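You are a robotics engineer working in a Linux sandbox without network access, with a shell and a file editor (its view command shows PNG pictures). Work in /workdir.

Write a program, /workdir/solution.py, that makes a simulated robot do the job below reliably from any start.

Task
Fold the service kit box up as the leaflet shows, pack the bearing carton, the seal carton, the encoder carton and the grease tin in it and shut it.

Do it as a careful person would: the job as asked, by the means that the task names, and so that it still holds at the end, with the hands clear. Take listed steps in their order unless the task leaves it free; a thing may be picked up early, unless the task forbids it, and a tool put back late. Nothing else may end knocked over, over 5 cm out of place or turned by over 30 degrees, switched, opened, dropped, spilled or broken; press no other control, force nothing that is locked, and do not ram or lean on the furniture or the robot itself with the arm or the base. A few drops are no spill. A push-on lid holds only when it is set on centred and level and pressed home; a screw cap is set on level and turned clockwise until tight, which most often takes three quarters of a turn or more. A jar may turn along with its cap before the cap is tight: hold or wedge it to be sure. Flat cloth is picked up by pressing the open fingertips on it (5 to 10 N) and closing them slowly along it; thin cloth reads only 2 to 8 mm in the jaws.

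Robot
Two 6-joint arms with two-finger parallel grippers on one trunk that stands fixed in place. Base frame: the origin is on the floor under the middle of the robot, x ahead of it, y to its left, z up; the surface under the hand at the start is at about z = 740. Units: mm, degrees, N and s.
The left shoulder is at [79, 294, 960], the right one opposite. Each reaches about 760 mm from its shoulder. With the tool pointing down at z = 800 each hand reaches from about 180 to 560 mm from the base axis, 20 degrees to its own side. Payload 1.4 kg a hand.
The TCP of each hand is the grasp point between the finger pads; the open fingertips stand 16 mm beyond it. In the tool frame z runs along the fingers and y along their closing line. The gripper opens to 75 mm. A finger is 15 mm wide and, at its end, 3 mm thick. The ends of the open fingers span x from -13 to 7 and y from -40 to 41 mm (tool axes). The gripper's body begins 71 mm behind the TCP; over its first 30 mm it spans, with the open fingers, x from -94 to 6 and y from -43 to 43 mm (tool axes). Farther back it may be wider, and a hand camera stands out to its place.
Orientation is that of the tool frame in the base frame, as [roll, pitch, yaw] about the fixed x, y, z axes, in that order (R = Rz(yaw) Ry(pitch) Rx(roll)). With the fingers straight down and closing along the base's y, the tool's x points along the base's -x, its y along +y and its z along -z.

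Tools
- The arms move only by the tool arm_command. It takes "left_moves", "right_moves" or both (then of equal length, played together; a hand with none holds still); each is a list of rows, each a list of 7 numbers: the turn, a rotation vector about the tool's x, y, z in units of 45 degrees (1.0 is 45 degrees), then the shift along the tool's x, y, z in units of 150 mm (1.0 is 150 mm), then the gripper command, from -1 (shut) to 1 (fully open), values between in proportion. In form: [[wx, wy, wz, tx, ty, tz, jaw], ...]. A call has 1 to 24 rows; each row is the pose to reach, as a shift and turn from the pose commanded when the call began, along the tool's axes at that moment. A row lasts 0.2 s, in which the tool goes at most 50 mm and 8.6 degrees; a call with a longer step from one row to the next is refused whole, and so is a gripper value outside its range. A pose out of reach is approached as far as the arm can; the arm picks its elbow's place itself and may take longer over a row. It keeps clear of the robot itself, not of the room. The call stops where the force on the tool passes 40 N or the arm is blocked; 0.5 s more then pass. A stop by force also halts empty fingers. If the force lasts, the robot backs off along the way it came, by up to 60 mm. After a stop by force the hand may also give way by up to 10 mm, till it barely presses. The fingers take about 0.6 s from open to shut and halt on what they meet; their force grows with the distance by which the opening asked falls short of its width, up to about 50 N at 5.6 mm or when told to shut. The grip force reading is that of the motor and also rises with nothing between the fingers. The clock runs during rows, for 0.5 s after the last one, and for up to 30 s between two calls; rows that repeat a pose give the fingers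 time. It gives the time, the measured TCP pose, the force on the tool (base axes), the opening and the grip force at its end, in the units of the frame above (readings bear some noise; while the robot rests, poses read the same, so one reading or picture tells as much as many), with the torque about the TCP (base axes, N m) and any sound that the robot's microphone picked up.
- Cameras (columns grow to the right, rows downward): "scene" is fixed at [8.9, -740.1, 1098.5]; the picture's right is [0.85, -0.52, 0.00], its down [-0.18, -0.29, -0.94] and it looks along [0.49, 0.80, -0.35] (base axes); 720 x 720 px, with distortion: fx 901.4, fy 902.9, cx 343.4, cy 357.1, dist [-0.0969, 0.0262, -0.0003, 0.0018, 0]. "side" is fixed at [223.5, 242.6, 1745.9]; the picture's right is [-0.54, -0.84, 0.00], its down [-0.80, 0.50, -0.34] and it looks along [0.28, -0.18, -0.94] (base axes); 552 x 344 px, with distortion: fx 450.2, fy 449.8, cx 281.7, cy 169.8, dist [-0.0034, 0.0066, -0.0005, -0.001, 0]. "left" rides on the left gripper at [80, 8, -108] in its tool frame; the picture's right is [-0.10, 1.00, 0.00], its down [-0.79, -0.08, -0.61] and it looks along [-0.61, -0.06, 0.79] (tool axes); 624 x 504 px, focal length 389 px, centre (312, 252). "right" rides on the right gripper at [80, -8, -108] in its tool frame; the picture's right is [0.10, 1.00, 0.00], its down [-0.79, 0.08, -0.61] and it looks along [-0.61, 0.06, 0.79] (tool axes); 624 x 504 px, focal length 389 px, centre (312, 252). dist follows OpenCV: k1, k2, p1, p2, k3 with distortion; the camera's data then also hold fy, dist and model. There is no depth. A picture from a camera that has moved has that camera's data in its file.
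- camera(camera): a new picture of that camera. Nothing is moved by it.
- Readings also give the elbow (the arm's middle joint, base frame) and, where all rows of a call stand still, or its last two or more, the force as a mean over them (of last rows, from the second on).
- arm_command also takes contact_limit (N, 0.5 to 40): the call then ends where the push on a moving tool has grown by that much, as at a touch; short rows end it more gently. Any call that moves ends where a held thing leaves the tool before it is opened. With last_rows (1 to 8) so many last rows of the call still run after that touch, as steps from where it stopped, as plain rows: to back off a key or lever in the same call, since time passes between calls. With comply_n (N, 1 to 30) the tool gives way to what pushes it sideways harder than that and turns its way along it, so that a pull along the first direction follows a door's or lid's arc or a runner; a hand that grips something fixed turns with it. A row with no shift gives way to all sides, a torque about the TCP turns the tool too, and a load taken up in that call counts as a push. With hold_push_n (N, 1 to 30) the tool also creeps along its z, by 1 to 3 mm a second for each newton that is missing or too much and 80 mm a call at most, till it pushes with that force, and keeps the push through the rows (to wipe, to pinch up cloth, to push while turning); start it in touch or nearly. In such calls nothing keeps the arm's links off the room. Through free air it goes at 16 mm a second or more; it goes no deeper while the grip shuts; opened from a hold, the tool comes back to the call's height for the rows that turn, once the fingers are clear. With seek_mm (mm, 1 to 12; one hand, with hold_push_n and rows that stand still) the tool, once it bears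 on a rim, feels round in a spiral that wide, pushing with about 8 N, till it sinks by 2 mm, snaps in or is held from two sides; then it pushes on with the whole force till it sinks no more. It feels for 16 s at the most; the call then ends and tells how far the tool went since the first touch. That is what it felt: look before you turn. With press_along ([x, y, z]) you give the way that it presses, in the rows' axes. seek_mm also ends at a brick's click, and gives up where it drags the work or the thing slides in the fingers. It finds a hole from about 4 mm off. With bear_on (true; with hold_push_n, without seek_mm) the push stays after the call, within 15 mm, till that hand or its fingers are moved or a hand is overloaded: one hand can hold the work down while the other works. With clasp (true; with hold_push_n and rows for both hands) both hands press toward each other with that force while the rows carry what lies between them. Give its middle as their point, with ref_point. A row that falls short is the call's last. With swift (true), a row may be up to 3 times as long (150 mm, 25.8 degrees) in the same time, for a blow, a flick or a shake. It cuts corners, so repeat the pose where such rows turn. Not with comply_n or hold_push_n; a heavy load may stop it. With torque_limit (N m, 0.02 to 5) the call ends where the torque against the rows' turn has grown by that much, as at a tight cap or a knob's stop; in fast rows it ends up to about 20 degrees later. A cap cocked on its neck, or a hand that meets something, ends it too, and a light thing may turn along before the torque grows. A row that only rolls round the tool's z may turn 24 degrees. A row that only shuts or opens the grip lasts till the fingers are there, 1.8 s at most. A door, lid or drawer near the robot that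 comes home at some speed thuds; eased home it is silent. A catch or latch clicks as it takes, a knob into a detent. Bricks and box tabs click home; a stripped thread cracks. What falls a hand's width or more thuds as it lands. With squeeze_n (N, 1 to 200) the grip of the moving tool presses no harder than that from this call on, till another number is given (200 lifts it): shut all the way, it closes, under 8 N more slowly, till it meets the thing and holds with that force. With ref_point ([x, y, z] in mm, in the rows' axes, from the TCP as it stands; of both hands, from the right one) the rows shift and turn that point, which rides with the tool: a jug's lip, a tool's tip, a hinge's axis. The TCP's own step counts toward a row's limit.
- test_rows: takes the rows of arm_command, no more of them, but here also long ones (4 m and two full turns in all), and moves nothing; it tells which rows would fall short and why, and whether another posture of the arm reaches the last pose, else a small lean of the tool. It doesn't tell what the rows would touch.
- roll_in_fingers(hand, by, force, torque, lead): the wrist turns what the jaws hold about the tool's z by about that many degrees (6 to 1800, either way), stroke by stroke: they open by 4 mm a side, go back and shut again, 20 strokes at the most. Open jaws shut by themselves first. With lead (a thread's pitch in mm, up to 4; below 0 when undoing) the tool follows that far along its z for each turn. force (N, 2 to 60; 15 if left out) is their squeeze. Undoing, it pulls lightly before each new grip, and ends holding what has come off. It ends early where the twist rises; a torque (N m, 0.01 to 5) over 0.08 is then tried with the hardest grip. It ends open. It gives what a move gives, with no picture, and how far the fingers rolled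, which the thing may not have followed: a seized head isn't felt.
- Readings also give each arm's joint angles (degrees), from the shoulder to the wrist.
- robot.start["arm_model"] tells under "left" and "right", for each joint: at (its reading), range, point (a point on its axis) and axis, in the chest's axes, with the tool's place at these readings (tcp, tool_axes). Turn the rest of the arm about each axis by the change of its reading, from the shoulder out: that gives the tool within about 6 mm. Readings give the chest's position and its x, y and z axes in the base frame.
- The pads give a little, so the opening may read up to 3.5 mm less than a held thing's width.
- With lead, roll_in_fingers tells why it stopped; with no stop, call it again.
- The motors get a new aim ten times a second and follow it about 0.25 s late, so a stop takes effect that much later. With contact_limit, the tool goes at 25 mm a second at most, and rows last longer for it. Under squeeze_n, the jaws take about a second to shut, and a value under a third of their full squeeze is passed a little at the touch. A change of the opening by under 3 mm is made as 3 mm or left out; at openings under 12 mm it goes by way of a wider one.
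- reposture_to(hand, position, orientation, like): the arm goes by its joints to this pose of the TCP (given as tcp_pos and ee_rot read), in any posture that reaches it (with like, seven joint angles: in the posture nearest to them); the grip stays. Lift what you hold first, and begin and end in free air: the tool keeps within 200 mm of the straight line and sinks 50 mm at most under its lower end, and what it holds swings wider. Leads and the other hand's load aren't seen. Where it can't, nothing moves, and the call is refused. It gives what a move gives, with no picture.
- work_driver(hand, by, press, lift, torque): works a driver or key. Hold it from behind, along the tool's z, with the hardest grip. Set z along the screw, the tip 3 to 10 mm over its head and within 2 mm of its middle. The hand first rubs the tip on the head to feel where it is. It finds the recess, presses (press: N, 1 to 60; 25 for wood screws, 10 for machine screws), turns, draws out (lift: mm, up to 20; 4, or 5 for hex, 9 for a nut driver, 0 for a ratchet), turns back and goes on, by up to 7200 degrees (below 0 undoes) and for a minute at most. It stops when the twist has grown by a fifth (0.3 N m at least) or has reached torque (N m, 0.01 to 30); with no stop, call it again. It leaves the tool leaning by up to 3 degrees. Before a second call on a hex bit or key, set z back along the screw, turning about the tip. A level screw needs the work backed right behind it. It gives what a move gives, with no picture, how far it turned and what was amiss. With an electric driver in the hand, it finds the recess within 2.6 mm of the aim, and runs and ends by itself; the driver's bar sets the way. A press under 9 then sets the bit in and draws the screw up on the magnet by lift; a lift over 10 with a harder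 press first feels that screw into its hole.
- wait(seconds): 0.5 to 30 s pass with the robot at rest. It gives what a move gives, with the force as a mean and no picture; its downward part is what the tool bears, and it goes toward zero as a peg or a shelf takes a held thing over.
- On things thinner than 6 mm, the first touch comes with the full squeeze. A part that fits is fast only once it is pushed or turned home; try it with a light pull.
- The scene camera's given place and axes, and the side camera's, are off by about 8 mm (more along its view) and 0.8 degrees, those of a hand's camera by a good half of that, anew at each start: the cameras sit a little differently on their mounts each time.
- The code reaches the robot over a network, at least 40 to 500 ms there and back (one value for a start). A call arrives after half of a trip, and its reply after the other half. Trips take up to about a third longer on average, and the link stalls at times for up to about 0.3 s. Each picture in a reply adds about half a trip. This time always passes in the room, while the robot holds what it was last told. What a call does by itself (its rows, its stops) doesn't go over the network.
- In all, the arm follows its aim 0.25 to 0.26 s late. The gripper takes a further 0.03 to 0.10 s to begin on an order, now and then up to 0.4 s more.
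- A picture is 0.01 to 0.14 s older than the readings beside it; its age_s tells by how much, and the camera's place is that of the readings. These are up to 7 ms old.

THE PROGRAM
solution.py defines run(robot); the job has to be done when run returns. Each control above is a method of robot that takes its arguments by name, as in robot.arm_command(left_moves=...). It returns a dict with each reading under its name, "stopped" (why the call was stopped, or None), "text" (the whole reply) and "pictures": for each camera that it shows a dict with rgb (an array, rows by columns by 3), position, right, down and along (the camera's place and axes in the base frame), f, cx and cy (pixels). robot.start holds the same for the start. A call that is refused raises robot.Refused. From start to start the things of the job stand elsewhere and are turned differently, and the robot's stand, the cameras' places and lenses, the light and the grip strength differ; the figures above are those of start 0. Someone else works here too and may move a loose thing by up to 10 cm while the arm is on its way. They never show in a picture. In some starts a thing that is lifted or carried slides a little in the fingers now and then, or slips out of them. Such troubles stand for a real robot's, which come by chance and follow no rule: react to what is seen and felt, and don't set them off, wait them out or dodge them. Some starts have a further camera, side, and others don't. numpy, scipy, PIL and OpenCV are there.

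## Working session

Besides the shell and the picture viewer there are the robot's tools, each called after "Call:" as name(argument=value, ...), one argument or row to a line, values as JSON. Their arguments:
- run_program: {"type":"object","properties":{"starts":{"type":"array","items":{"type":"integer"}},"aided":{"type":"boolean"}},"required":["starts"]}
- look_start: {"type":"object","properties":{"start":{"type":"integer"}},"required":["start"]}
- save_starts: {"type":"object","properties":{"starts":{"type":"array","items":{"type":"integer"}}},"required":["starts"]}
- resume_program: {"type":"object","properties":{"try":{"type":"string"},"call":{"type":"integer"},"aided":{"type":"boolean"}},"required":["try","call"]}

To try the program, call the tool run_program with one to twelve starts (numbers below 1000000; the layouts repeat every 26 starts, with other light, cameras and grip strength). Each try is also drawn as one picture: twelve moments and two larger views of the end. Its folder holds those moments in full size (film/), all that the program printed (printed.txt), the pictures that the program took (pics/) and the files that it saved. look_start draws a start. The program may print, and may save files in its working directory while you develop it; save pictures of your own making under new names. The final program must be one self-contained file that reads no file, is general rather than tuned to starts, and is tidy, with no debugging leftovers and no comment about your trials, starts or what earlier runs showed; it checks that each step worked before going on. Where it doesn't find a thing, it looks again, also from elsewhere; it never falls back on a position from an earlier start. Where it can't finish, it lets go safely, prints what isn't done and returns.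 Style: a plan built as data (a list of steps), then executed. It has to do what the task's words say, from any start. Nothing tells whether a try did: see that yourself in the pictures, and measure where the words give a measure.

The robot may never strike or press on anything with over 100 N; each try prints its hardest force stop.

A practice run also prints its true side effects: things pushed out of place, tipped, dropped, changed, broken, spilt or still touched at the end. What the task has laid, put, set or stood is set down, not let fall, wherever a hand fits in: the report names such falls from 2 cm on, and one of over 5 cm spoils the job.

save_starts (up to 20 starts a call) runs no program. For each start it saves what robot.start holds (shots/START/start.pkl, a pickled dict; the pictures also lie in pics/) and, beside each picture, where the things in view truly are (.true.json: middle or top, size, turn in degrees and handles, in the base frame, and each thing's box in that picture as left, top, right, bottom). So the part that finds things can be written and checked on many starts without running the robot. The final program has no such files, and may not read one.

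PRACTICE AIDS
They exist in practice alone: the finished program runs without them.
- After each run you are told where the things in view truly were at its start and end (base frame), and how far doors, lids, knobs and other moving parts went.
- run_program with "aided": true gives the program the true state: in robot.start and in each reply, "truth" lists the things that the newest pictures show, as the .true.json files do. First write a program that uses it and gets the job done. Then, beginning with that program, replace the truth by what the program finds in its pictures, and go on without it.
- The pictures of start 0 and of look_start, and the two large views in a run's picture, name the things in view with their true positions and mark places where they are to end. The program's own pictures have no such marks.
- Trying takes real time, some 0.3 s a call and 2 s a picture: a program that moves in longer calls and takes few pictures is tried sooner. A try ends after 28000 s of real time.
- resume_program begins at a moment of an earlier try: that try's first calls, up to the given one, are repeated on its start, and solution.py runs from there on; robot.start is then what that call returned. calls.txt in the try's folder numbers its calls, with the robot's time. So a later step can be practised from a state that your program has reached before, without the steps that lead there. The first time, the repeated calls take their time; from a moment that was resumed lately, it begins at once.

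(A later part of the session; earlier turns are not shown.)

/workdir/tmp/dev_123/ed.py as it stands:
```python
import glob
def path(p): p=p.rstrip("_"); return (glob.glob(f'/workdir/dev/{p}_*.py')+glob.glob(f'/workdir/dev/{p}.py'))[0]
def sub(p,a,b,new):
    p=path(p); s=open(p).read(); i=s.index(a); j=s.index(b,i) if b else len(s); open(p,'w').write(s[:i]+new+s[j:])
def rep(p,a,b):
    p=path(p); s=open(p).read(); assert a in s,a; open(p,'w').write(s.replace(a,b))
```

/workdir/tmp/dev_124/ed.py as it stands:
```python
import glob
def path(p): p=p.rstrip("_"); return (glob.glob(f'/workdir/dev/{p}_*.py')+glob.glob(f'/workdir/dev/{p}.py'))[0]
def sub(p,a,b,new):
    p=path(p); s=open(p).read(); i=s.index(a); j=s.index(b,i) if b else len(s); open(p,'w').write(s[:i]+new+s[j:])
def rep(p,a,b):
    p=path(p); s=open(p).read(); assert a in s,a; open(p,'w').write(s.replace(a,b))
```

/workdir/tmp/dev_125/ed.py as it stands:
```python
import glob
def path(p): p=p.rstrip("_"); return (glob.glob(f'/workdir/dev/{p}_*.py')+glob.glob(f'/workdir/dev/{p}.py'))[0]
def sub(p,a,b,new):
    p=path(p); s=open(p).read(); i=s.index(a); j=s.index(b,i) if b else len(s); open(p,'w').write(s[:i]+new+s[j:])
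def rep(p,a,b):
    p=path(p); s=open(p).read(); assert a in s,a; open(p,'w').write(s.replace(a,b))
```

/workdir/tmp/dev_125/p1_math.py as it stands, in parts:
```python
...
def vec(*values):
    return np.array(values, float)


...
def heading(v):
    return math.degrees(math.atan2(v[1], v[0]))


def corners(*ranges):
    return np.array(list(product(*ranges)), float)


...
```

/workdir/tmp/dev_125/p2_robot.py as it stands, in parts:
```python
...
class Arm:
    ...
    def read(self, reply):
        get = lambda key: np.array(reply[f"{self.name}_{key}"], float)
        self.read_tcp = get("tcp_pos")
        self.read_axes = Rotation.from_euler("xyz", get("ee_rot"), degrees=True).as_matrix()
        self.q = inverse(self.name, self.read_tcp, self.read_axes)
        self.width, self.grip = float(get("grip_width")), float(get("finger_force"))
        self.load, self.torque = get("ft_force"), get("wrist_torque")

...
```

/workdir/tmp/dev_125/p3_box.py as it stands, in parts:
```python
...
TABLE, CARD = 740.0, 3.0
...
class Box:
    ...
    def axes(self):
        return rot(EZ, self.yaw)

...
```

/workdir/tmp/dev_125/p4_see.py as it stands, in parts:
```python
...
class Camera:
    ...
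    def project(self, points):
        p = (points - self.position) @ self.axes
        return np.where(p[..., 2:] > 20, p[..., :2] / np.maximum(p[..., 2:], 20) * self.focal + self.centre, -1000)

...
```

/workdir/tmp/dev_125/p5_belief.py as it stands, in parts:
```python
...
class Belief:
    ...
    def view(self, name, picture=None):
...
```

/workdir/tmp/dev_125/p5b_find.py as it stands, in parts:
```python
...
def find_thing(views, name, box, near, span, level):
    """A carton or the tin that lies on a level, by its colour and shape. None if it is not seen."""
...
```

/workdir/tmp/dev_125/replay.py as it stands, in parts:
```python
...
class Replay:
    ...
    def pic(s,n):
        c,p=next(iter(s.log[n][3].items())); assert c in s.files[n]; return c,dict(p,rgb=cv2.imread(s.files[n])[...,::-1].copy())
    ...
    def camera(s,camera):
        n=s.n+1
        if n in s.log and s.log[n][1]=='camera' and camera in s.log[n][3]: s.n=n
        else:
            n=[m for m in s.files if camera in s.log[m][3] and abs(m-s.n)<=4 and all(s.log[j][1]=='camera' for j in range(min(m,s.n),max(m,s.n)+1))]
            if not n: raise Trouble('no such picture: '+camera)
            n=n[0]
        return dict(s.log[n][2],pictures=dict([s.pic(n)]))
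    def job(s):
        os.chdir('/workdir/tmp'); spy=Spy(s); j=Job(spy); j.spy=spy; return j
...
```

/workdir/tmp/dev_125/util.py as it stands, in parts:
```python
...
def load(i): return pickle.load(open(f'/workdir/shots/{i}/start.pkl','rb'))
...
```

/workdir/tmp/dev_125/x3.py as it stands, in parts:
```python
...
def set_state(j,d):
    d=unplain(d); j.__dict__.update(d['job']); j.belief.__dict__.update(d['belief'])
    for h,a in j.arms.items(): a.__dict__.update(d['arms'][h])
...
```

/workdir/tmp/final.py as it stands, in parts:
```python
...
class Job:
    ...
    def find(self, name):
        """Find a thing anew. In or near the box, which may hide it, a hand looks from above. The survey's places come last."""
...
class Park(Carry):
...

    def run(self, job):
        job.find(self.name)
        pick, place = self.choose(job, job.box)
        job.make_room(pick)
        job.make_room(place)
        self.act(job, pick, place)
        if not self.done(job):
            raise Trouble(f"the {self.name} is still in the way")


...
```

```bash
cd /workdir; cat > tmp/d7.py <<'EOF'
__name__='x'
exec(open('/workdir/dev/replay.py').read())
run='126_start119'
R=Replay(run)
ims=[]
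for n0,ks in ((128,(124,125,126,127,129)),(200,(196,197,198,199,201))):
    j=R.job(); d,cams,kw,T,n1=pickle.load(open(f'{R.dir}/look_{n0}.pkl','rb')); set_state(j,d)
    print({k:(v.centre.round().tolist(),round(heading(v.axes[:,0]))) for k,v in j.things.items()})
    for k in ks:
        if k not in R.files: continue
        c,p=R.pic(k); v=j.belief.view(c,p)
        t=find_thing([v],'encoder carton',j.box,vec(400,360),100,TABLE)
        print(k,c,t and (t.centre.round(),round(heading(t.axes[:,0]))))
        if t:
            im=p['rgb'].copy()
            pts=corners((-1,1),(-1,1),(-1,1))*t.half@t.axes.T+t.centre
            px=v.camera.project(pts); px=px[0] if isinstance(px,tuple) else px
            cv2.polylines(im,[cv2.convexHull(px.astype(np.int32))],True,(255,0,0),1)
            m=px.mean(0).astype(int); s=int(max(np.ptp(px,axis=0))*1.2)
            ims.append(cv2.resize(cv2.getRectSubPix(im,(2*s,2*s),tuple(map(float,m))),(320,320)))
ims+=[0*ims[0]]*(-len(ims)%4)
cv2.imwrite('/workdir/tmp/o.png',np.vstack([np.hstack(ims[k:k+4]) for k in range(0,len(ims),4)])[...,::-1])
EOF
python3 tmp/d7.py
```

```text
{'leaflet': ([882.0, 109.0, 839.0], -12), 'encoder carton': ([390.0, 345.0, 750.0], -72), 'grease tin': ([514.0, 472.0, 749.0], 0), 'seal carton': ([453.0, -422.0, 748.0], -14), 'bearing carton': ([544.0, -230.0, 748.0], -27)}
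124 scene (array([390., 345., 750.]), -72)
125 side None
126 left None
127 right None
129 left (array([397., 359., 750.]), 74)
{'leaflet': ([882.0, 109.0, 839.0], -12), 'encoder carton': ([386.0, 349.0, 750.0], -72), 'grease tin': ([514.0, 472.0, 749.0], 0), 'seal carton': ([453.0, -422.0, 748.0], -14), 'bearing carton': ([544.0, -230.0, 748.0], -27)}
196 scene (array([386., 349., 750.]), -72)
197 side None
198 left None
199 right None
201 left (array([395., 355., 750.]), 76)
```

View /workdir/tmp/o.png

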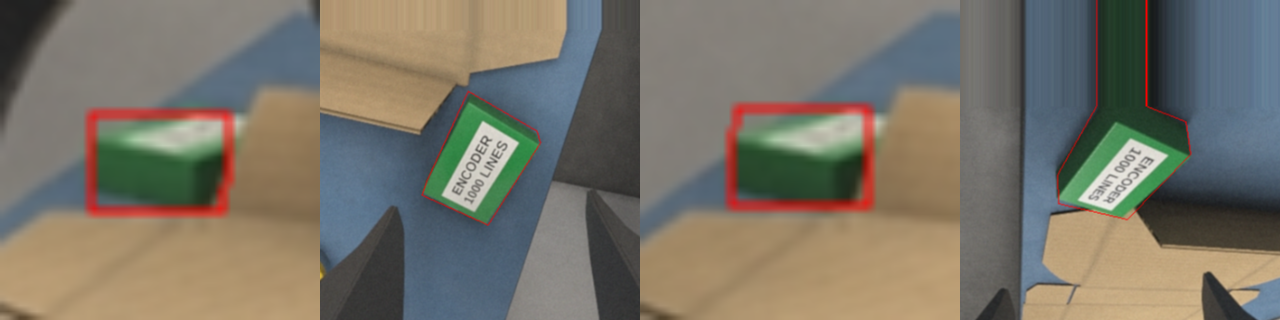

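```bash
cd /workdir; for s in 116 117 123 125; do echo == $s; grep -n -B4 -A9 "did not close" runs/126_start$s/trace.txt | cut -c1-190; done; for s in 117 124; do echo == $s; grep -B3 -A3 "stopped on its way" runs/126_start$s/trace.txt | cut -c1-190; done
```

```text
== 116
430-983 CHECKPOINT 983
431-989 == pack encoder carton [('left', [180, 15, np.float64(46.0)], 0.0), ('left', [90, 15], 1.6)]
432-992 look l  [[0, 0, 0]] [(0, 0)] box 407,-1,15 d(-5,-1,0.2) s-=90 s+=89 fe-=90 fe+=90 be-=88(-3) be+=89 fr=90 to=74(+7) in=105(-7) ba=31(-3) li=-0(+4) w-=88 w+=92 fl=69  t=1722/3240/0.5
433-997   gripped 0.0 46.0 [517. 365. 765.] [-1.   0.8  4.6]
434:997 TROUBLE pack encoder carton Trouble('the fingers did not close on it')
435-1007 look ssl  [[-1, 1, 1]] [(499, 1), (394, 0), (171, 0)] box 409,-2,15 d(-3,-2,0.0) s-=90 s+=89 fe-=90 fe+=90 be-=88(-3) be+=89 fr=90 to=74(+7) in=105(-7) ba=31 li=-0(+3) w-=88 w+=92 f
436-1015 look l  [[-1, -1, 0]] [(22, 0)] box 409,-1,15 d(-3,-1,-0.0) s-=90 s+=89 fe-=90 fe+=90 be-=88(-3) be+=89 fr=90 to=74(+7) in=105(-7) ba=31 li=-0(+3) w-=88 w+=92 fl=69  t=1756/3263/0.5
437-1015 == pack encoder carton [('left', [180, 15, np.float64(46.0)], 0.0), ('left', [90, 15], 1.6)]
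438-1017 look l  [[0, 0, 0]] [(0, 0)] box 409,-1,15 d(-3,-1,-0.0) s-=90 s+=89 fe-=90 fe+=90 be-=88(-3) be+=89 fr=90 to=74(+7) in=105(-7) ba=31 li=-0(+3) w-=88 w+=92 fl=69  t=1758/3265/0.2
439-1023   gripped 45.5 46.0 [509. 389. 750.] [ 0.8 -0.2  0.2]
440-1026 look l  [[1, 1, 0]] [(113, 0)] box 407,-1,15 d(-5,-1,0.1) s-=90 s+=89 fe-=90 fe+=90 be-=88(-3) be+=89 fr=90 to=74(+7) in=105(-7) ba=31 li=-0(+3) w-=88 w+=92 fl=69  t=1772/3271/0.6
441-1030   set 45.5 [-5.  4. -3.] [ 3.5 -2.6  4. ]
442-1033 look l  [[-1, 0, 0]] [(122, 0)] box 408,-1,15 d(-4,-1,0.3) s-=90 s+=89 fe-=90 fe+=90 be-=88(-3) be+=89 fr=90 to=74(+7) in=105(-7) ba=31 li=-0(+3) w-=88 w+=92 fl=69  t=1780/3276/0.5
443-1033   at [-41.  39.  10.]
== 117
442-1039 look l  [[0, 0, 0]] [(0, 0)] box 457,-88,1 d(-4,-4,0.7) s-=90 s+=89 fe-=90 fe+=90 be-=89 be+=92 fr=90 to=78(+3) in=101(-3) ba=33 w-=83 w+=94 fl=68  t=1943/3352/0.2
443-1039 == pack encoder carton [('left', [180, 15, np.float64(46.0)], 0.0), ('left', [90, 15], 1.8)]
444-1042 look l  [[0, 0, 0]] [(0, 0)] box 457,-88,1 d(-4,-4,0.7) s-=90 s+=89 fe-=90 fe+=90 be-=89 be+=92 fr=90 to=78(+3) in=101(-3) ba=34 w-=83 w+=94 fl=68  t=1948/3354/0.2
445-1047   gripped 0.0 46.0 [456. 499. 750.] [-1.  -0.4  0.5]
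446:1047 TROUBLE pack encoder carton Trouble('the fingers did not close on it')
447-1057 look ssr  [[0, -1, 0]] [(396, 10), (499, 1), (212, 0)] box 456,-87,1 d(-5,-3,0.6) s-=90 s+=89 fe-=90 fe+=90 be-=89 be+=92 fr=90 to=78(+3) in=101(-3) ba=33 w-=83 w+=94 fl=68  t=1971/
448-1065 look l  [[0, 0, 0]] [(0, 0)] box 456,-87,1 d(-5,-3,0.6) s-=90 s+=89 fe-=90 fe+=90 be-=89 be+=92 fr=90 to=78(+3) in=101(-3) ba=33 w-=83 w+=94 fl=68  t=1983/3373/0.4
449-1065 == pack encoder carton [('left', [180, 15, np.float64(46.0)], 0.0), ('left', [90, 15], 1.7)]
450-1068 look l  [[0, 0, 0]] [(0, 0)] box 456,-87,1 d(-5,-3,0.6) s-=90 s+=89 fe-=90 fe+=90 be-=89 be+=92 fr=90 to=78(+3) in=101(-3) ba=34 w-=83 w+=94 fl=68  t=1988/3376/0.2
451-1073   gripped 45.6 46.0 [486. 443. 751.] [-2.4 -0.3  0.2]
452-1077 look l  [[0, -2, -2]] [(85, 0)] box 455,-85,0 d(-6,-1,0.4) s-=90 s+=89 fe-=90 fe+=90 be-=89(-3) be+=92 fr=90 to=78(+3) in=101(-3) ba=33 w-=83 w+=94 fl=68  t=2005/3383/0.5
453-1082   set 45.6 [-3.  4. -4.] [-3.7  3.2  5.7]
454-1085 look l  [[0, -1, 0]] [(114, 1)] box 455,-83,0 d(-6,1,0.5) s-=88 s+=89 fe-=90 fe+=90 be-=89(-3) be+=92 fr=90 to=78(+3) in=101(-3) ba=32 w-=83 w+=94 fl=68  t=2014/3388/0.5
455-1085   at [-42.  35.  10.]
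== 123
149-332 awkward twist back ear- 20.0 to [430.   0.] 15.0
150-336 == park grease tin left [333. 323. 749.] (270, 0, array([394., 560., 740.])) 0.0 0.1
151-338 look l  [[1, -3, 0]] [(28, 0)] box 357,-74,-0 d(-6,3,-0.3) s-=87 s+=91 fe-=90 fe+=90 to=-0(+18) in=21(-20)  t=712/1073/0.8
152-344   gripped 0.0 46.0 [334. 329. 748.] [ 0.4 -0.5 -1.1]
153:344 TROUBLE twist back ear- Trouble('the fingers did not close on it')
154-354 look ssr  [[1, 2, 0]] [(347, 1), (412, 1), (235, 25)] box 356,-76,-0 d(-7,1,-0.4) s-=87 s+=91 fe-=90 fe+=90 to=-0(+18) in=21(-20)  t=740/1092/1.4
155-356 awkward twist back ear- 20.0 to [430. -40.] 15.0
156-356 slide right side- (0, -1, 15) 0.1
157-358 look r  [[1, 0, 0]] [(120, 0)] box 355,-76,-0 d(-8,1,-0.2) s-=87 s+=91 fe-=90 fe+=90 to=-0(+18) in=21(-20)  t=767/1165/0.5
158-370 look rss  [[-1, 0, 0]] [(131, 0), (284, 2), (388, 13)] box 430,-41,15 d(-7,0,-0.1) s-=87 s+=90 fe-=90 fe+=90 to=-0(+18) in=21(-20)  t=783/1180/1.1
159-370 == twist back ear- [('right', [(-1, 15), 0], 3.3), ('left', [45, 230], 0.1)]
160-372 look l  [[-2, 0, -1]] [(88, 0)] box 430,-40,15 d(-7,1,-0.3) s-=87 s+=90 fe-=90 fe+=90 to=-0(+18) in=21(-20)  t=791/1193/0.4
161-375 look r  [[2, -2, 0]] [(83, 1)] box 429,-38,15 d(-8,3,0.4) s-=87 s+=90 fe-=90 fe+=90 to=-0(+18) in=21(-20)  t=796/1197/0.3
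162-380   pinched 2.3
== 125
477-1083 CHECKPOINT 1083
478-1089 == pack grease tin [('left', [210, 15, np.float64(46.0)], 0.0), ('left', [90, 15], 2.0)]
479-1092 look l  [[0, 0, 0]] [(0, 0)] box 430,-38,0 d(-3,-0,0.4) s-=90 s+=89 fe-=90 fe+=90 be-=86 be+=89 fr=90 to=83 in=96 ba=31 li=-0(+3) w-=84 w+=94 fl=60  t=1862/2924/0.3
480-1097   gripped 0.0 46.0 [487. 484. 749.] [-0.1 -0.1  0. ]
481:1097 TROUBLE pack grease tin Trouble('the fingers did not close on it')
482-1107 look ssr  [[-1, 2, 0]] [(228, 2), (511, 2), (257, 5)] box 431,-40,0 d(-2,-2,0.5) s-=90 s+=89 fe-=90 fe+=90 be-=86 be+=89 fr=90 to=83 in=96 ba=31 li=-0(+3) w-=84 w+=94 fl=60  t=1883/
483-1115 look l  [[0, 0, 0]] [(0, 0)] box 431,-40,0 d(-2,-2,0.5) s-=90 s+=89 fe-=90 fe+=90 be-=86 be+=89 fr=90 to=83 in=96 ba=31 li=-0(+3) w-=84 w+=94 fl=60  t=1894/2964/0.3
484-1115 == pack grease tin [('left', [210, 15, np.float64(46.0)], 0.1), ('left', [90, 15], 2.1)]
485-1118 look l  [[0, 0, 0]] [(0, 0)] box 431,-40,0 d(-2,-2,0.5) s-=90 s+=89 fe-=90 fe+=90 be-=86 be+=89 fr=90 to=83 in=96 ba=31 li=-0(+3) w-=84 w+=94 fl=60  t=1898/2969/0.3
486-1123   gripped 45.0 46.0 [399. 501. 751.] [ 0.4  0.9 -0.1]
487-1126 look l  [[1, -1, -1]] [(61, 1)] box 430,-39,0 d(-3,-1,0.5) s-=90 s+=89 fe-=90 fe+=90 be-=86 be+=89 fr=90 to=83 in=96 ba=31 li=-0(+3) w-=84 w+=94 fl=60  t=1913/2978/0.6
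488-1131   set 45.0 [-2.  2.  0.] [-7.7  4.9  6.6]
489-1134 look l  [[-1, 0, 0]] [(74, 0)] box 431,-38,0 d(-2,-0,0.5) s-=90 s+=89 fe-=90 fe+=90 be-=86 be+=89 fr=90 to=83 in=96 ba=31 li=-0(+3) w-=84 w+=94 fl=60  t=1922/2987/0.7
490-1140 look l  [[0, 0, 0]] [(165, 0)] box 431,-39,0 d(-2,-1,0.2) s-=90 s+=89 fe-=90 fe+=90 be-=86 be+=89 fr=90 to=83 in=96 ba=31 li=-0 w-=84 w+=94 fl=60  t=1929/3000/0.7
== 117
273 UNSURE
274    ! right hand out of reach, approached as far as the arm can: row 14 (row 14: the arm would meet the other arm; short by 12.0 mm and 0.0 degrees)
274    ! let up right [ 6. 10. -6.] [ 0. -1.  0.]
275 TROUBLE press side- Trouble('the right arm was stopped on its way')
285 look ssr s-,fe-,be- [[2, 0, 0]] [(237, 0), (346, 3), (157, 0)] box 372,-77,-16 d(-5,-7,0.7) s-=89 s+=70 to=-0(+17) in=20(-20)  t=475/730/6.3
285 CHECKPOINT 285
287 == press side+ [('right', (0, 1, 42), 2.9), ('left', [np.float64(-45.0), 110], 0.2)]
== 124
209 UNSURE
211    ! right hand out of reach, approached as far as the arm can: row 7 (row 7: the arm would meet the other arm; short by 16.0 mm and 4.0 degrees)
211    ! let up right [ 7. 14. -4.] [-2. -2. -2.]
212 TROUBLE press side- Trouble('the right arm was stopped on its way')
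222 look ssr s-,fe-,be- [[3, 1, 0]] [(256, 0), (386, 0), (196, 5)] box 383,-120,-44 d(-8,1,-0.2) s-=80 s+=68 to=0(+16) in=17(-17)  t=371/569/5.6
224 == press side- [('left', (0, 1, 30), 1.9), ('right', [np.float64(45.0), -97], 0.5)]
226 look r  [[0, -3, 0]] [(79, 1)] box 385,-118,-44 d(-6,3,-0.2) s-=80 s+=68 to=0(+15) in=17(-17)  t=385/593/0.4
```

```bash
cd /workdir; cat dev/p6_plan.py
```

```text
# ---------------------------------------------------------------- planning

@dataclass
class Block:
    """Something in the room that the arms keep clear of."""
    centre: np.ndarray
    axes: np.ndarray
    half: np.ndarray
    loose: bool = True

    def gaps(self, points):
        beyond = np.maximum(np.abs((points - self.centre) @ self.axes) - self.half, 0)
        return np.sqrt((beyond * beyond).sum(-1))


def panel_blocks(box, without=()):
    blocks = []
    for name, (r, t) in list(box.frames().items())[1:]:
        low, high = PANELS[name].outline.min(0), PANELS[name].outline.max(0)
        if name not in without:
            blocks.append(Block(r @ (low + high) / 2 + t, r, (high - low + CARD * EZ) / 2, loose=False))
    return blocks


@dataclass
class Way:
    """One way for a hand to do its part: the poses it passes, and how unwelcome the way is."""
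    hand: str
    goals: list
    cost: float = 0.0
    detail: object = None
    balls: np.ndarray = None


def unease(gap, scale=8.0):
    """Small where there is room to spare, and prohibitive where there is none."""
    return np.exp(-np.maximum(gap, 0) / scale) * 3 + (gap < 0) * (10 - gap)


PROHIBITIVE = 10.0
REST = {"left": vec(5, 8, 88, 80, 0, 0), "right": vec(-5, 8, 88, 80, 0, 0)}


def other(hand):
    return HANDS[1 - HANDS.index(hand)]


def self_unease(told):
    return unease(trunk_gap(told) - 6) + unease(ball_gaps(told, told, HAND, UPPER) - 10)


def room_unease(points, blocks, leave):
    """The fingertips may come nearer to the table and the box by `leave`. It is below 0 where they hold a thing."""
    gaps = points[..., 2] - TABLE + leave * IS_TIP
    for block in blocks:
        gaps = np.minimum(gaps, block.gaps(points) + (min(leave, 0) if block.loose else leave) * IS_TIP)
    return unease((gaps - BULK).min(-1) - 2, 5.0)


def brink_unease(goals, edge):
    """For how near to the table's edge a fingertip comes that is to bear on the table."""
    tips = np.array([goals.tcp + TIP * goals.axes[..., 2] + (side * goals.jaw)[..., None] * goals.axes[..., 1] for side in (-0.5, 0.5)])
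    return unease(np.where(tips[..., 2] < TABLE + 11, tips[..., 0] - edge - 2, 100).min((0, -1)), 7.0) * goals.force.any((-1, -2))


def strain(arm, goals):
    """How near the joints come to their ends, the arm to being blocked and the wrist to giving way, over a row of goals."""
    slack, turns, give = arm.demands(goals)
    room = np.minimum(joint_room(slack + turns), joint_room(slack)).min(-1)
    overload = np.maximum(np.radians(np.abs(turns)) * JOINT_STIFFNESS - WRIST_TORQUE, 0)[..., 3:].max((-1, -2))
    return unease(room - 3, 6.0) + unease(1.22 * MOST_GIVE - give.max(-1), 20.0) + overload, slack + turns


def stacked(ways):
    return Goal.stack([Goal.stack(w.goals) for w in ways])


def rank(body, ways, blocks, edge, most=300):
    """The ways that are in reach and clear of everything, the best first."""
    ranked = []
    for hand in HANDS:
        own = [w for w in ways if w.hand == hand]
        if not own:
            continue
        goals = stacked(own)
        cost, told = strain(body.arms[hand], goals)
        cost += [w.cost for w in own] + brink_unease(goals, edge)
        keep = np.array([k for k in np.argsort(cost)[:2 * most] if cost[k] < PROHIBITIVE], int)
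        if len(keep):
            points = [balls(hand, q[keep], goals.jaw[keep]) for q in (told, inverse(hand, goals.tcp, goals.axes))]
            cost = cost[keep] + self_unease(points[0]).max(1) + room_unease(points[1], blocks, 100).max(1)
            ranked += [replace(own[k], cost=c, balls=np.concatenate([p, q]))
                       for k, c, p, q in zip(keep, cost, *points) if c < PROHIBITIVE]
    return sorted(ranked, key=lambda w: w.cost)[:most]


def strain_elsewhere(arm, ways, box, places, edge):
    """The least strain on an arm if the box, and its ways with it, lay at each of the places (x, y, yaw)."""
    own = [w for w in ways if w.hand == arm.name]
    own = own[::len(own) // 60 | 1]
    goals, costs = stacked(own), []
    for part in np.array_split(places, len(places) // 60 + 1):
        turn = rot(EZ, part[:, 2] - box.yaw)[:, None, None]
        point = apply(turn, goals.point - vec(*box.centre, 0)) + (part * (1, 1, 0))[:, None, None]
        moved = Goal(point, turn @ goals.axes, goals.jaw, goals.offset, apply(turn, goals.force), apply(turn, goals.moment))
        costs.append((strain(arm, moved)[0] + [w.cost for w in own] + brink_unease(moved, edge)).min(1))
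    return np.concatenate(costs)


def best_pair(workers, helpers, extra):
    """The two ways, one for each hand, that go together best."""
    best, lowest = None, np.inf
    for worker in workers:
        costs = np.array([worker.cost + w.cost + extra(worker, w) if w.hand != worker.hand else np.inf for w in helpers])
        able = np.nonzero(costs < min(lowest, PROHIBITIVE))[0]
        if len(able):
            theirs = np.array([helpers[k].balls for k in able])
            gaps = np.min([ball_gaps(own, theirs, OUTERMOST, OUTERMOST) for own in worker.balls], (0, 2))
            costs = costs[able] + unease(gaps - 10, 12.0)
            if costs.min() < min(lowest, PROHIBITIVE):
                helper, lowest = helpers[able[costs.argmin()]], costs.min()
                best = replace(worker, cost=lowest - helper.cost), helper
    if best is None:
        raise Trouble("the two hands do not both get there")
    return best


def route(body, hand, end, jaw, blocks, leave):
    """Joint angles to pass on a clear way to `end`, or None."""
    arm, idle = body.arms[hand], body.arms[other(hand)]
    start, chance = inverse(hand, *arm.commanded), np.random.default_rng(0)
    still = balls(idle.name, np.array([idle.q, inverse(idle.name, *idle.commanded)]), vec(idle.jaw, idle.jaw))

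    def trouble(q):
        told, true = balls(hand, q, jaw), balls(hand, q + arm.error[:6], jaw) + arm.error[6:9]
        crowding = unease(ball_gaps(told[..., None, :, :], still, OUTERMOST, OUTERMOST).min(-1) - 12)
        return self_unease(told) + crowding + room_unease(true, blocks, leave)

    def excess(q):
        """Only near its ends may the way be as tight as they are."""
        allowed = 1.5
        for tight, pose in zip(trouble(np.array([start, end])), (start, end)):
            near = np.linalg.norm(forward(hand, q)[0] - forward(hand, pose)[0], axis=-1) < 25
            allowed = np.maximum(allowed, (tight + 0.5) * near)
        return trouble(q) - allowed

    raised = lambda q, by: q + by * vec(0, -1, 0.1, 0.9, 0, 0)
    tries = [[(start, end)], [(raised(start, a), raised(end, b)) for a, b in product((6, 12, 20, 30), repeat=2)]]
    for spread in (8, 12, 25, 40):
        tries.append([tuple(raised(q, 14) + chance.normal(0, spread, 6) * (0.7, 0.5, 0.6, 0.8, 0.7, 1) for q in (start, end))
                      for _ in range(30)])
    for vias in tries:
        corners = np.clip([(start, *via, end) for via in vias], JOINT_LOW + 1, JOINT_HIGH - 1)
        worst = excess(np.linspace(corners[:, :-1], corners[:, 1:], 12, axis=2)).max((1, 2))
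        length = np.abs(np.diff(corners, axis=1)).max(2).sum(1)
        for k in np.argsort(worst + length / 60):
            if worst[k] <= 0 and excess(np.linspace(corners[k, :-1], corners[k, 1:], 60, axis=1)).max() <= 0.3:
                return [q for q, before in zip(corners[k, 1:], corners[k]) if np.abs(q - before).max() > 0.1] or [end]
    return None
```

```bash
cd /workdir; cat > tmp/e2.py <<'EOF'
from ed import *
rep('p7e','''    def run(self, job):
        job.find(self.name)
''','''    def run(self, job):
        job.find(self.name, closely=True)
''')
EOF
cd dev; PYTHONPATH=. python3 ../tmp/e2.py; cd ..; python3 dev/final.py solution.py; python3 -c "import solution"; diff tmp/final_125.py solution.py; cp solution.py tmp/final_127.py; wc -l solution.py
```

```text
undefined []
2684 lines; longest [142, 143, 145, 149, 149] over 150: 0
2550c2550
<         job.find(self.name)
---
>         job.find(self.name, closely=True)
2684 solution.py
```

Call:
run_program(
  starts=[145,149,126,127,128,129,142,143,144,146,147,148],
)

```text
start 145: the program ran to its end; ended at 2231 s after 1144 calls; force stops 0; side effects: none; picture: runs/127_start145/film.png
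truly, at the start (base frame, mm): service kit box middle [498.0, 43.0, 741.0], turned -1.0 degrees; bearing carton middle [551.0, -224.0, 748.0], turned 60.0 degrees; service kit box inside top [498.0, 44.0, 743.0], turned -1.0 degrees; seal carton middle [456.0, -417.0, 748.0], turned 165.0 degrees; encoder carton middle [402.0, 362.0, 749.0], turned -109.0 degrees; grease tin middle [523.0, 475.0, 749.0], turned -97.0 degrees; service kit box left back ear middle [382.0, 153.0, 741.0], turned to 0.0 degrees (shut 90.0, open 0.0); service kit box left lid wing middle [395.0, 260.0, 741.0], turned to 0.0 degrees (shut 90.0, open 0.0); service kit box left side middle [380.0, 45.0, 741.0], turned to 0.0 degrees (shut 90.0, open 0.0); service kit box back wall middle [500.0, 151.0, 741.0], turned to -0.0 degrees (shut 90.0, open 0.0); service kit box lid middle [503.0, 254.0, 741.0], turned to -0.0 degrees (shut 90.0, open 0.0); service kit box left front ear middle [378.0, -62.0, 741.0], turned to -0.0 degrees (shut 90.0, open 0.0); service kit box lid flap middle [505.0, 352.0, 741.0], turned to 0.0 degrees (shut 90.0, open 0.0); service kit box right back ear middle [618.0, 148.0, 741.0], turned to 0.0 degrees (shut 90.0, open 0.0); service kit box right lid wing middle [610.0, 255.0, 741.0], turned to 0.0 degrees (shut 90.0, open 0.0); service kit box front wall middle [496.0, -66.0, 741.0], turned to -0.0 degrees (shut 90.0, open 0.0)
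truly, at the end (base frame, mm): service kit box middle [437.0, 5.0, 741.0], turned 15.0 degrees; bearing carton middle [402.0, -41.0, 751.0], turned -75.0 degrees; seal carton middle [477.0, -9.0, 751.0], turned -75.0 degrees; grease tin middle [464.0, 53.0, 752.0], turned -172.0 degrees; service kit box back wall middle [415.0, 85.0, 768.0], turned to 87.8 degrees (shut 90.0, open 0.0); service kit box wall top middle [457.0, -71.0, 795.0], turned to 82.6 degrees (shut 90.0, open 0.0); service kit box front wall middle [458.0, -74.0, 768.0], turned to 89.5 degrees (shut 90.0, open 0.0); service kit box inner wall middle [456.0, -67.0, 769.0], turned to 96.6 degrees (shut 90.0, open 0.0); service kit box lid flap middle [455.0, -63.0, 766.0], turned to 85.3 degrees (shut 90.0, open 0.0); service kit box left side middle [348.0, -19.0, 768.0], turned to 89.7 degrees (shut 90.0, open 0.0); service kit box lid middle [435.0, 12.0, 791.0], turned to 94.5 degrees (shut 90.0, open 0.0); service kit box right lid wing middle [518.0, 32.0, 771.0], turned to 94.0 degrees (shut 90.0, open 0.0); service kit box right side middle [525.0, 29.0, 768.0], turned to 89.7 degrees (shut 90.0, open 0.0)
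truly, parts that move: service kit box left back ear turns from 90 (shut) to 0 (open) degrees: 0 at the start, -32.8 to 156.1 on the way, 89.5 at the end; service kit box left lid wing turns from 90 (shut) to 0 (open) degrees: 0 at the start, 0 to 152.3 on the way, 88.1 at the end; service kit box left side turns from 90 (shut) to 0 (open) degrees: 0 at the start, 0 to 148.4 on the way, 89.7 at the end; service kit box back wall turns from 90 (shut) to 0 (open) degrees: -0 at the start, -1.9 to 90.5 on the way, 87.8 at the end; service kit box lid turns from 90 (shut) to 0 (open) degrees: -0 at the start, -0.9 to 94.5 on the way, 94.5 at the end; service kit box left front ear turns from 90 (shut) to 0 (open) degrees: -0 at the start, -32.9 to 156.2 on the way, 89.6 at the end; service kit box lid flap turns from 90 (shut) to 0 (open) degrees: 0 at the start, 0 to 128.6 on the way, 85.3 at the end; service kit box right back ear turns from 90 (shut) to 0 (open) degrees: 0 at the start, -35.4 to 154.5 on the way, 89.5 at the end
The box is folded, packed and shut.

start 149: the program ran to its end; ended at 1966 s after 1063 calls; force stops 1, the hardest at 40 N; side effects: none; picture: runs/127_start149/film.png
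truly, at the start (base frame, mm): service kit box middle [408.0, -65.0, 741.0], turned 6.0 degrees; bearing carton middle [395.0, -310.0, 748.0], turned -80.0 degrees; service kit box inside top [408.0, -63.0, 743.0], turned 6.0 degrees; seal carton middle [577.0, -257.0, 748.0], turned -75.0 degrees; encoder carton middle [544.0, 314.0, 749.0], turned -78.0 degrees; grease tin middle [342.0, 326.0, 749.0], turned -146.0 degrees; service kit box left lid wing middle [280.0, 138.0, 741.0], turned to 0.0 degrees (shut 90.0, open 0.0); service kit box lid middle [387.0, 145.0, 741.0], turned to 0.0 degrees (shut 90.0, open 0.0); service kit box left back ear middle [280.0, 31.0, 741.0], turned to 0.0 degrees (shut 90.0, open 0.0); service kit box back wall middle [397.0, 43.0, 741.0], turned to -0.0 degrees (shut 90.0, open 0.0); service kit box left side middle [290.0, -76.0, 741.0], turned to 0.0 degrees (shut 90.0, open 0.0); service kit box lid flap middle [378.0, 243.0, 741.0], turned to 0.0 degrees (shut 90.0, open 0.0); service kit box left front ear middle [301.0, -183.0, 741.0], turned to -0.0 degrees (shut 90.0, open 0.0); service kit box right lid wing middle [494.0, 159.0, 741.0], turned to 0.0 degrees (shut 90.0, open 0.0); service kit box front wall middle [418.0, -173.0, 741.0], turned to -0.0 degrees (shut 90.0, open 0.0); service kit box right back ear middle [515.0, 54.0, 741.0], turned to 0.0 degrees (shut 90.0, open 0.0)
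truly, at the end (base frame, mm): service kit box middle [411.0, -36.0, 741.0], turned 0.0 degrees; bearing carton middle [367.0, -66.0, 751.0], turned -91.0 degrees; service kit box inside top [411.0, -34.0, 743.0], turned 0.0 degrees; seal carton middle [446.0, -67.0, 751.0], turned -1.0 degrees; encoder carton middle [368.0, 5.0, 752.0], turned -91.0 degrees; grease tin middle [452.0, -3.0, 752.0], turned -117.0 degrees; service kit box wall top middle [410.0, -114.0, 795.0], turned to 75.5 degrees (shut 90.0, open 0.0); service kit box front wall middle [410.0, -117.0, 768.0], turned to 89.7 degrees (shut 90.0, open 0.0); service kit box inner wall middle [411.0, -110.0, 770.0], turned to 103.5 degrees (shut 90.0, open 0.0); service kit box lid flap middle [411.0, -107.0, 766.0], turned to 87.7 degrees (shut 90.0, open 0.0); service kit box left back ear middle [350.0, 43.0, 768.0], turned to 89.6 degrees (shut 90.0, open 0.0); service kit box lid middle [411.0, -31.0, 791.0], turned to 92.5 degrees (shut 90.0, open 0.0); service kit box back wall middle [412.0, 46.0, 768.0], turned to 89.9 degrees (shut 90.0, open 0.0); service kit box left side middle [320.0, -35.0, 768.0], turned to 89.7 degrees (shut 90.0, open 0.0); service kit box left lid wing middle [325.0, -32.0, 771.0], turned to 93.7 degrees (shut 90.0, open 0.0); service kit box right back ear middle [474.0, 42.0, 768.0], turned to 89.6 degrees (shut 90.0, open 0.0)
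truly, parts that move: service kit box left lid wing turns from 90 (shut) to 0 (open) degrees: 0 at the start, 0 to 171.4 on the way, 93.7 at the end; service kit box lid turns from 90 (shut) to 0 (open) degrees: 0 at the start, -0.6 to 92.5 on the way, 92.5 at the end; service kit box left back ear turns from 90 (shut) to 0 (open) degrees: 0 at the start, -22.8 to 156.2 on the way, 89.6 at the end; service kit box back wall turns from 90 (shut) to 0 (open) degrees: -0 at the start, -1.9 to 90.5 on the way, 89.9 at the end; service kit box left side turns from 90 (shut) to 0 (open) degrees: 0 at the start, 0 to 144.6 on the way, 89.7 at the end; service kit box lid flap turns from 90 (shut) to 0 (open) degrees: 0 at the start, 0 to 120.8 on the way, 87.7 at the end; service kit box left front ear turns from 90 (shut) to 0 (open) degrees: -0 at the start, -22.8 to 155.6 on the way, 89.6 at the end; service kit box right lid wing turns from 90 (shut) to 0 (open) degrees: 0 at the start, 0 to 170.6 on the way, 93.3 at the end
pinch side+: the bearing carton is still in the way
The box is folded, packed and shut.

start 126: the program ran to its end; ended at 3037 s after 1591 calls; force stops 1, the hardest at 40 N; side effects: none; picture: runs/127_start126/film.png
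truly, at the start (base frame, mm): service kit box middle [358.0, -40.0, 741.0], turned 14.0 degrees; bearing carton middle [476.0, -356.0, 748.0], turned -117.0 degrees; service kit box inside top [358.0, -38.0, 743.0], turned 14.0 degrees; seal carton middle [366.0, -389.0, 748.0], turned -89.0 degrees; encoder carton middle [249.0, 346.0, 749.0], turned 137.0 degrees; grease tin middle [395.0, 337.0, 749.0], turned 50.0 degrees; service kit box inner wall middle [397.0, -203.0, 741.0], turned to -0.0 degrees (shut 90.0, open 0.0); service kit box wall top middle [390.0, -174.0, 741.0], turned to -0.0 degrees (shut 90.0, open 0.0); service kit box left front ear middle [269.0, -172.0, 741.0], turned to -0.0 degrees (shut 90.0, open 0.0); service kit box front wall middle [383.0, -145.0, 741.0], turned to -0.0 degrees (shut 90.0, open 0.0); service kit box left lid wing middle [204.0, 144.0, 741.0], turned to 0.0 degrees (shut 90.0, open 0.0); service kit box lid middle [309.0, 166.0, 741.0], turned to 0.0 degrees (shut 90.0, open 0.0); service kit box left back ear middle [218.0, 37.0, 741.0], turned to 0.0 degrees (shut 90.0, open 0.0); service kit box back wall middle [333.0, 65.0, 741.0], turned to -0.0 degrees (shut 90.0, open 0.0); service kit box left side middle [243.0, -67.0, 741.0], turned to 0.0 degrees (shut 90.0, open 0.0); service kit box right front ear middle [498.0, -117.0, 741.0], turned to -0.0 degrees (shut 90.0, open 0.0)
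truly, at the end (base frame, mm): service kit box middle [500.0, -141.0, 741.0], turned -4.0 degrees; service kit box left front ear middle [433.0, -217.0, 768.0], turned to 86.1 degrees (shut 90.0, open 0.0); service kit box inner wall middle [494.0, -238.0, 792.0], turned to 72.9 degrees (shut 90.0, open 0.0); service kit box wall top middle [492.0, -262.0, 780.0], turned to 47.1 degrees (shut 90.0, open 0.0); service kit box front wall middle [494.0, -242.0, 759.0], turned to 41.0 degrees (shut 90.0, open 0.0); service kit box left side middle [408.0, -135.0, 768.0], turned to 89.7 degrees (shut 90.0, open 0.0); service kit box left lid wing middle [413.0, -131.0, 771.0], turned to 88.0 degrees (shut 90.0, open 0.0); service kit box lid middle [500.0, -134.0, 792.0], turned to 94.0 degrees (shut 90.0, open 0.0); service kit box right front ear middle [557.0, -225.0, 768.0], turned to 86.1 degrees (shut 90.0, open 0.0); service kit box right side middle [591.0, -147.0, 768.0], turned to 89.7 degrees (shut 90.0, open 0.0); service kit box back wall middle [505.0, -59.0, 768.0], turned to 87.9 degrees (shut 90.0, open 0.0)
truly, parts that move: service kit box inner wall turns from 90 (shut) to 0 (open) degrees: -0 at the start, -0.2 to 125.3 on the way, 72.9 at the end; service kit box wall top turns from 90 (shut) to 0 (open) degrees: -0 at the start, -1 to 81.5 on the way, 47.1 at the end; service kit box left front ear turns from 90 (shut) to 0 (open) degrees: -0 at the start, -17.4 to 156.6 on the way, 86.1 at the end; service kit box front wall turns from 90 (shut) to 0 (open) degrees: -0 at the start, -0.2 to 90.5 on the way, 41 at the end; service kit box left lid wing turns from 90 (shut) to 0 (open) degrees: 0 at the start, 0 to 152.4 on the way, 88 at the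 end; service kit box lid turns from 90 (shut) to 0 (open) degrees: 0 at the start, -0.9 to 94 on the way, 94 at the end; service kit box left back ear turns from 90 (shut) to 0 (open) degrees: 0 at the start, -17.4 to 156 on the way, 91.5 at the end; service kit box back wall turns from 90 (shut) to 0 (open) degrees: -0 at the start, -1.6 to 90.9 on the way, 87.9 at the end
pack bearing carton: stopped in row 3 (right hand): the held thing left the tool; the commanded pose is now the measured one
pack bearing carton: stopped in row 3 (right hand): the held thing left the tool; the commanded pose is now the measured one
shut lid: it did not stay shut
shut lid: it did not stay shut
shut lid: the lid did not come down far enough
shut lid: it did not stay shut
shut lid: the lid did not come down far enough
The box is folded, packed and shut.

start 127: the program ran to its end; ended at 1901 s after 996 calls; force stops 0; side effects: none; picture: runs/127_start127/film.png
truly, at the start (base frame, mm): service kit box middle [449.0, 16.0, 741.0], turned 37.0 degrees; bearing carton middle [413.0, -463.0, 748.0], turned 133.0 degrees; service kit box inside top [448.0, 18.0, 743.0], turned 37.0 degrees; seal carton middle [473.0, -262.0, 748.0], turned 158.0 degrees; encoder carton middle [347.0, 398.0, 749.0], turned 69.0 degrees; grease tin middle [577.0, 384.0, 749.0], turned -87.0 degrees; service kit box lid middle [321.0, 184.0, 741.0], turned to -0.0 degrees (shut 90.0, open 0.0); service kit box left lid wing middle [233.0, 122.0, 741.0], turned to 0.0 degrees (shut 90.0, open 0.0); service kit box back wall middle [383.0, 102.0, 741.0], turned to -0.0 degrees (shut 90.0, open 0.0); service kit box left back ear middle [290.0, 30.0, 741.0], turned to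 0.0 degrees (shut 90.0, open 0.0); service kit box lid flap middle [261.0, 263.0, 741.0], turned to 0.0 degrees (shut 90.0, open 0.0); service kit box right lid wing middle [404.0, 252.0, 741.0], turned to 0.0 degrees (shut 90.0, open 0.0); service kit box left side middle [355.0, -55.0, 741.0], turned to 0.0 degrees (shut 90.0, open 0.0); service kit box right back ear middle [478.0, 173.0, 741.0], turned to 0.0 degrees (shut 90.0, open 0.0); service kit box right side middle [543.0, 88.0, 741.0], turned to -0.0 degrees (shut 90.0, open 0.0); service kit box front wall middle [514.0, -70.0, 741.0], turned to -0.0 degrees (shut 90.0, open 0.0)
truly, at the end (base frame, mm): service kit box middle [437.0, 9.0, 741.0], turned 15.0 degrees; bearing carton middle [402.0, -32.0, 751.0], turned -75.0 degrees; seal carton middle [477.0, -6.0, 751.0], turned -75.0 degrees; encoder carton middle [386.0, 34.0, 752.0], turned -75.0 degrees; grease tin middle [463.0, 59.0, 752.0], turned -161.0 degrees; service kit box back wall middle [415.0, 89.0, 768.0], turned to 87.8 degrees (shut 90.0, open 0.0); service kit box wall top middle [458.0, -67.0, 795.0], turned to 75.3 degrees (shut 90.0, open 0.0); service kit box front wall middle [459.0, -70.0, 768.0], turned to 89.7 degrees (shut 90.0, open 0.0); service kit box inner wall middle [457.0, -63.0, 770.0], turned to 103.7 degrees (shut 90.0, open 0.0); service kit box lid flap middle [456.0, -59.0, 766.0], turned to 85.3 degrees (shut 90.0, open 0.0); service kit box lid middle [435.0, 16.0, 791.0], turned to 94.5 degrees (shut 90.0, open 0.0); service kit box left side middle [349.0, -15.0, 768.0], turned to 89.7 degrees (shut 90.0, open 0.0); service kit box left lid wing middle [353.0, -9.0, 771.0], turned to 92.8 degrees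 (shut 90.0, open 0.0); service kit box right lid wing middle [519.0, 36.0, 771.0], turned to 93.5 degrees (shut 90.0, open 0.0); service kit box right side middle [526.0, 33.0, 768.0], turned to 89.7 degrees (shut 90.0, open 0.0)
truly, parts that move: service kit box lid turns from 90 (shut) to 0 (open) degrees: -0 at the start, -0.9 to 94.5 on the way, 94.5 at the end; service kit box left lid wing turns from 90 (shut) to 0 (open) degrees: 0 at the start, 0 to 167.8 on the way, 92.8 at the end; service kit box back wall turns from 90 (shut) to 0 (open) degrees: -0 at the start, -1.1 to 90.5 on the way, 87.8 at the end; service kit box left back ear turns from 90 (shut) to 0 (open) degrees: 0 at the start, -35.6 to 155.8 on the way, 89.5 at the end; service kit box lid flap turns from 90 (shut) to 0 (open) degrees: 0 at the start, 0 to 129.4 on the way, 85.3 at the end; service kit box right lid wing turns from 90 (shut) to 0 (open) degrees: 0 at the start, 0 to 171.5 on the way, 93.5 at the end; service kit box left side turns from 90 (shut) to 0 (open) degrees: 0 at the start, 0 to 150 on the way, 89.7 at the end; service kit box right back ear turns from 90 (shut) to 0 (open) degrees: 0 at the start, -39.6 to 156.6 on the way, 89.8 at the end
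The box is folded, packed and shut.

start 128: the program ran to its end; ended at 2050 s after 1097 calls; force stops 0; side effects: none; picture: runs/127_start128/film.png
truly, at the start (base frame, mm): service kit box middle [431.0, 89.0, 741.0], turned -180.0 degrees; bearing carton middle [601.0, -253.0, 748.0], turned -29.0 degrees; service kit box inside top [431.0, 87.0, 743.0], turned -180.0 degrees; seal carton middle [444.0, -308.0, 748.0], turned -114.0 degrees; encoder carton middle [487.0, 438.0, 749.0], turned -34.0 degrees; grease tin middle [538.0, 334.0, 749.0], turned -36.0 degrees; service kit box right lid wing middle [325.0, -127.0, 741.0], turned to 0.0 degrees (shut 90.0, open 0.0); service kit box right front ear middle [313.0, 196.0, 741.0], turned to -0.0 degrees (shut 90.0, open 0.0); service kit box right back ear middle [314.0, -20.0, 741.0], turned to 0.0 degrees (shut 90.0, open 0.0); service kit box wall top middle [430.0, 227.0, 741.0], turned to -0.0 degrees (shut 90.0, open 0.0); service kit box inner wall middle [430.0, 256.0, 741.0], turned to -0.0 degrees (shut 90.0, open 0.0); service kit box front wall middle [431.0, 197.0, 741.0], turned to -0.0 degrees (shut 90.0, open 0.0); service kit box lid middle [433.0, -123.0, 741.0], turned to 0.0 degrees (shut 90.0, open 0.0); service kit box back wall middle [432.0, -20.0, 741.0], turned to -0.0 degrees (shut 90.0, open 0.0); service kit box right side middle [313.0, 88.0, 741.0], turned to 0.0 degrees (shut 90.0, open 0.0); service kit box lid flap middle [433.0, -221.0, 741.0], turned to 0.0 degrees (shut 90.0, open 0.0)
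truly, at the end (base frame, mm): service kit box middle [440.0, 74.0, 741.0], turned 178.0 degrees; bearing carton middle [479.0, 98.0, 751.0], turned -2.0 degrees; service kit box inside top [440.0, 72.0, 743.0], turned 178.0 degrees; seal carton middle [400.0, 105.0, 751.0], turned -1.0 degrees; encoder carton middle [472.0, 39.0, 752.0], turned -92.0 degrees; grease tin middle [391.0, 40.0, 752.0], turned -127.0 degrees; service kit box wall top middle [442.0, 152.0, 796.0], turned to 71.9 degrees (shut 90.0, open 0.0); service kit box front wall middle [442.0, 155.0, 768.0], turned to 89.8 degrees (shut 90.0, open 0.0); service kit box inner wall middle [442.0, 148.0, 770.0], turned to 107.0 degrees (shut 90.0, open 0.0); service kit box lid flap middle [442.0, 144.0, 766.0], turned to 85.2 degrees (shut 90.0, open 0.0); service kit box right side middle [348.0, 76.0, 768.0], turned to 89.7 degrees (shut 90.0, open 0.0); service kit box right lid wing middle [352.0, 72.0, 771.0], turned to 89.2 degrees (shut 90.0, open 0.0); service kit box lid middle [439.0, 67.0, 791.0], turned to 94.7 degrees (shut 90.0, open 0.0); service kit box left lid wing middle [525.0, 66.0, 771.0], turned to 93.5 degrees (shut 90.0, open 0.0); service kit box left side middle [531.0, 71.0, 768.0], turned to 89.7 degrees (shut 90.0, open 0.0); service kit box right back ear middle [375.0, -3.0, 768.0], turned to 89.5 degrees (shut 90.0, open 0.0)
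truly, parts that move: service kit box right lid wing turns from 90 (shut) to 0 (open) degrees: 0 at the start, 0 to 161.3 on the way, 89.2 at the end; service kit box right front ear turns from 90 (shut) to 0 (open) degrees: -0 at the start, -35.2 to 156.2 on the way, 89.6 at the end; service kit box right back ear turns from 90 (shut) to 0 (open) degrees: 0 at the start, -35.2 to 156 on the way, 89.5 at the end; service kit box wall top turns from 90 (shut) to 0 (open) degrees: -0 at the start, -0.7 to 79.6 on the way, 71.9 at the end; service kit box inner wall turns from 90 (shut) to 0 (open) degrees: -0 at the start, -0.3 to 125.1 on the way, 107 at the end; service kit box front wall turns from 90 (shut) to 0 (open) degrees: -0 at the start, -0.2 to 91.8 on the way, 89.8 at the end; service kit box lid turns from 90 (shut) to 0 (open) degrees: 0 at the start, -1.7 to 94.7 on the way, 94.7 at the end; service kit box back wall turns from 90 (shut) to 0 (open) degrees: -0 at the start, -2.4 to 90.5 on the way, 87.8 at the end
twist back ear-: the left arm was stopped on its way
The box is folded, packed and shut.

start 129: the program ran to its end; ended at 1950 s after 1029 calls; force stops 0; side effects: none; picture: runs/127_start129/film.png
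truly, at the start (base frame, mm): service kit box middle [457.0, -28.0, 741.0], turned 0.0 degrees; bearing carton middle [384.0, -449.0, 748.0], turned -152.0 degrees; service kit box inside top [457.0, -27.0, 743.0], turned 0.0 degrees; seal carton middle [611.0, -319.0, 748.0], turned -27.0 degrees; encoder carton middle [603.0, 352.0, 749.0], turned -13.0 degrees; grease tin middle [466.0, 455.0, 749.0], turned -113.0 degrees; service kit box left front ear middle [338.0, -135.0, 741.0], turned to -0.0 degrees (shut 90.0, open 0.0); service kit box left side middle [338.0, -28.0, 741.0], turned to 0.0 degrees (shut 90.0, open 0.0); service kit box wall top middle [456.0, -167.0, 741.0], turned to -0.0 degrees (shut 90.0, open 0.0); service kit box inner wall middle [456.0, -196.0, 741.0], turned to -0.0 degrees (shut 90.0, open 0.0); service kit box front wall middle [456.0, -137.0, 741.0], turned to -0.0 degrees (shut 90.0, open 0.0); service kit box lid flap middle [458.0, 281.0, 741.0], turned to 0.0 degrees (shut 90.0, open 0.0); service kit box left back ear middle [339.0, 80.0, 741.0], turned to 0.0 degrees (shut 90.0, open 0.0); service kit box left lid wing middle [350.0, 187.0, 741.0], turned to 0.0 degrees (shut 90.0, open 0.0); service kit box right front ear middle [574.0, -137.0, 741.0], turned to -0.0 degrees (shut 90.0, open 0.0); service kit box back wall middle [457.0, 80.0, 741.0], turned to -0.0 degrees (shut 90.0, open 0.0)
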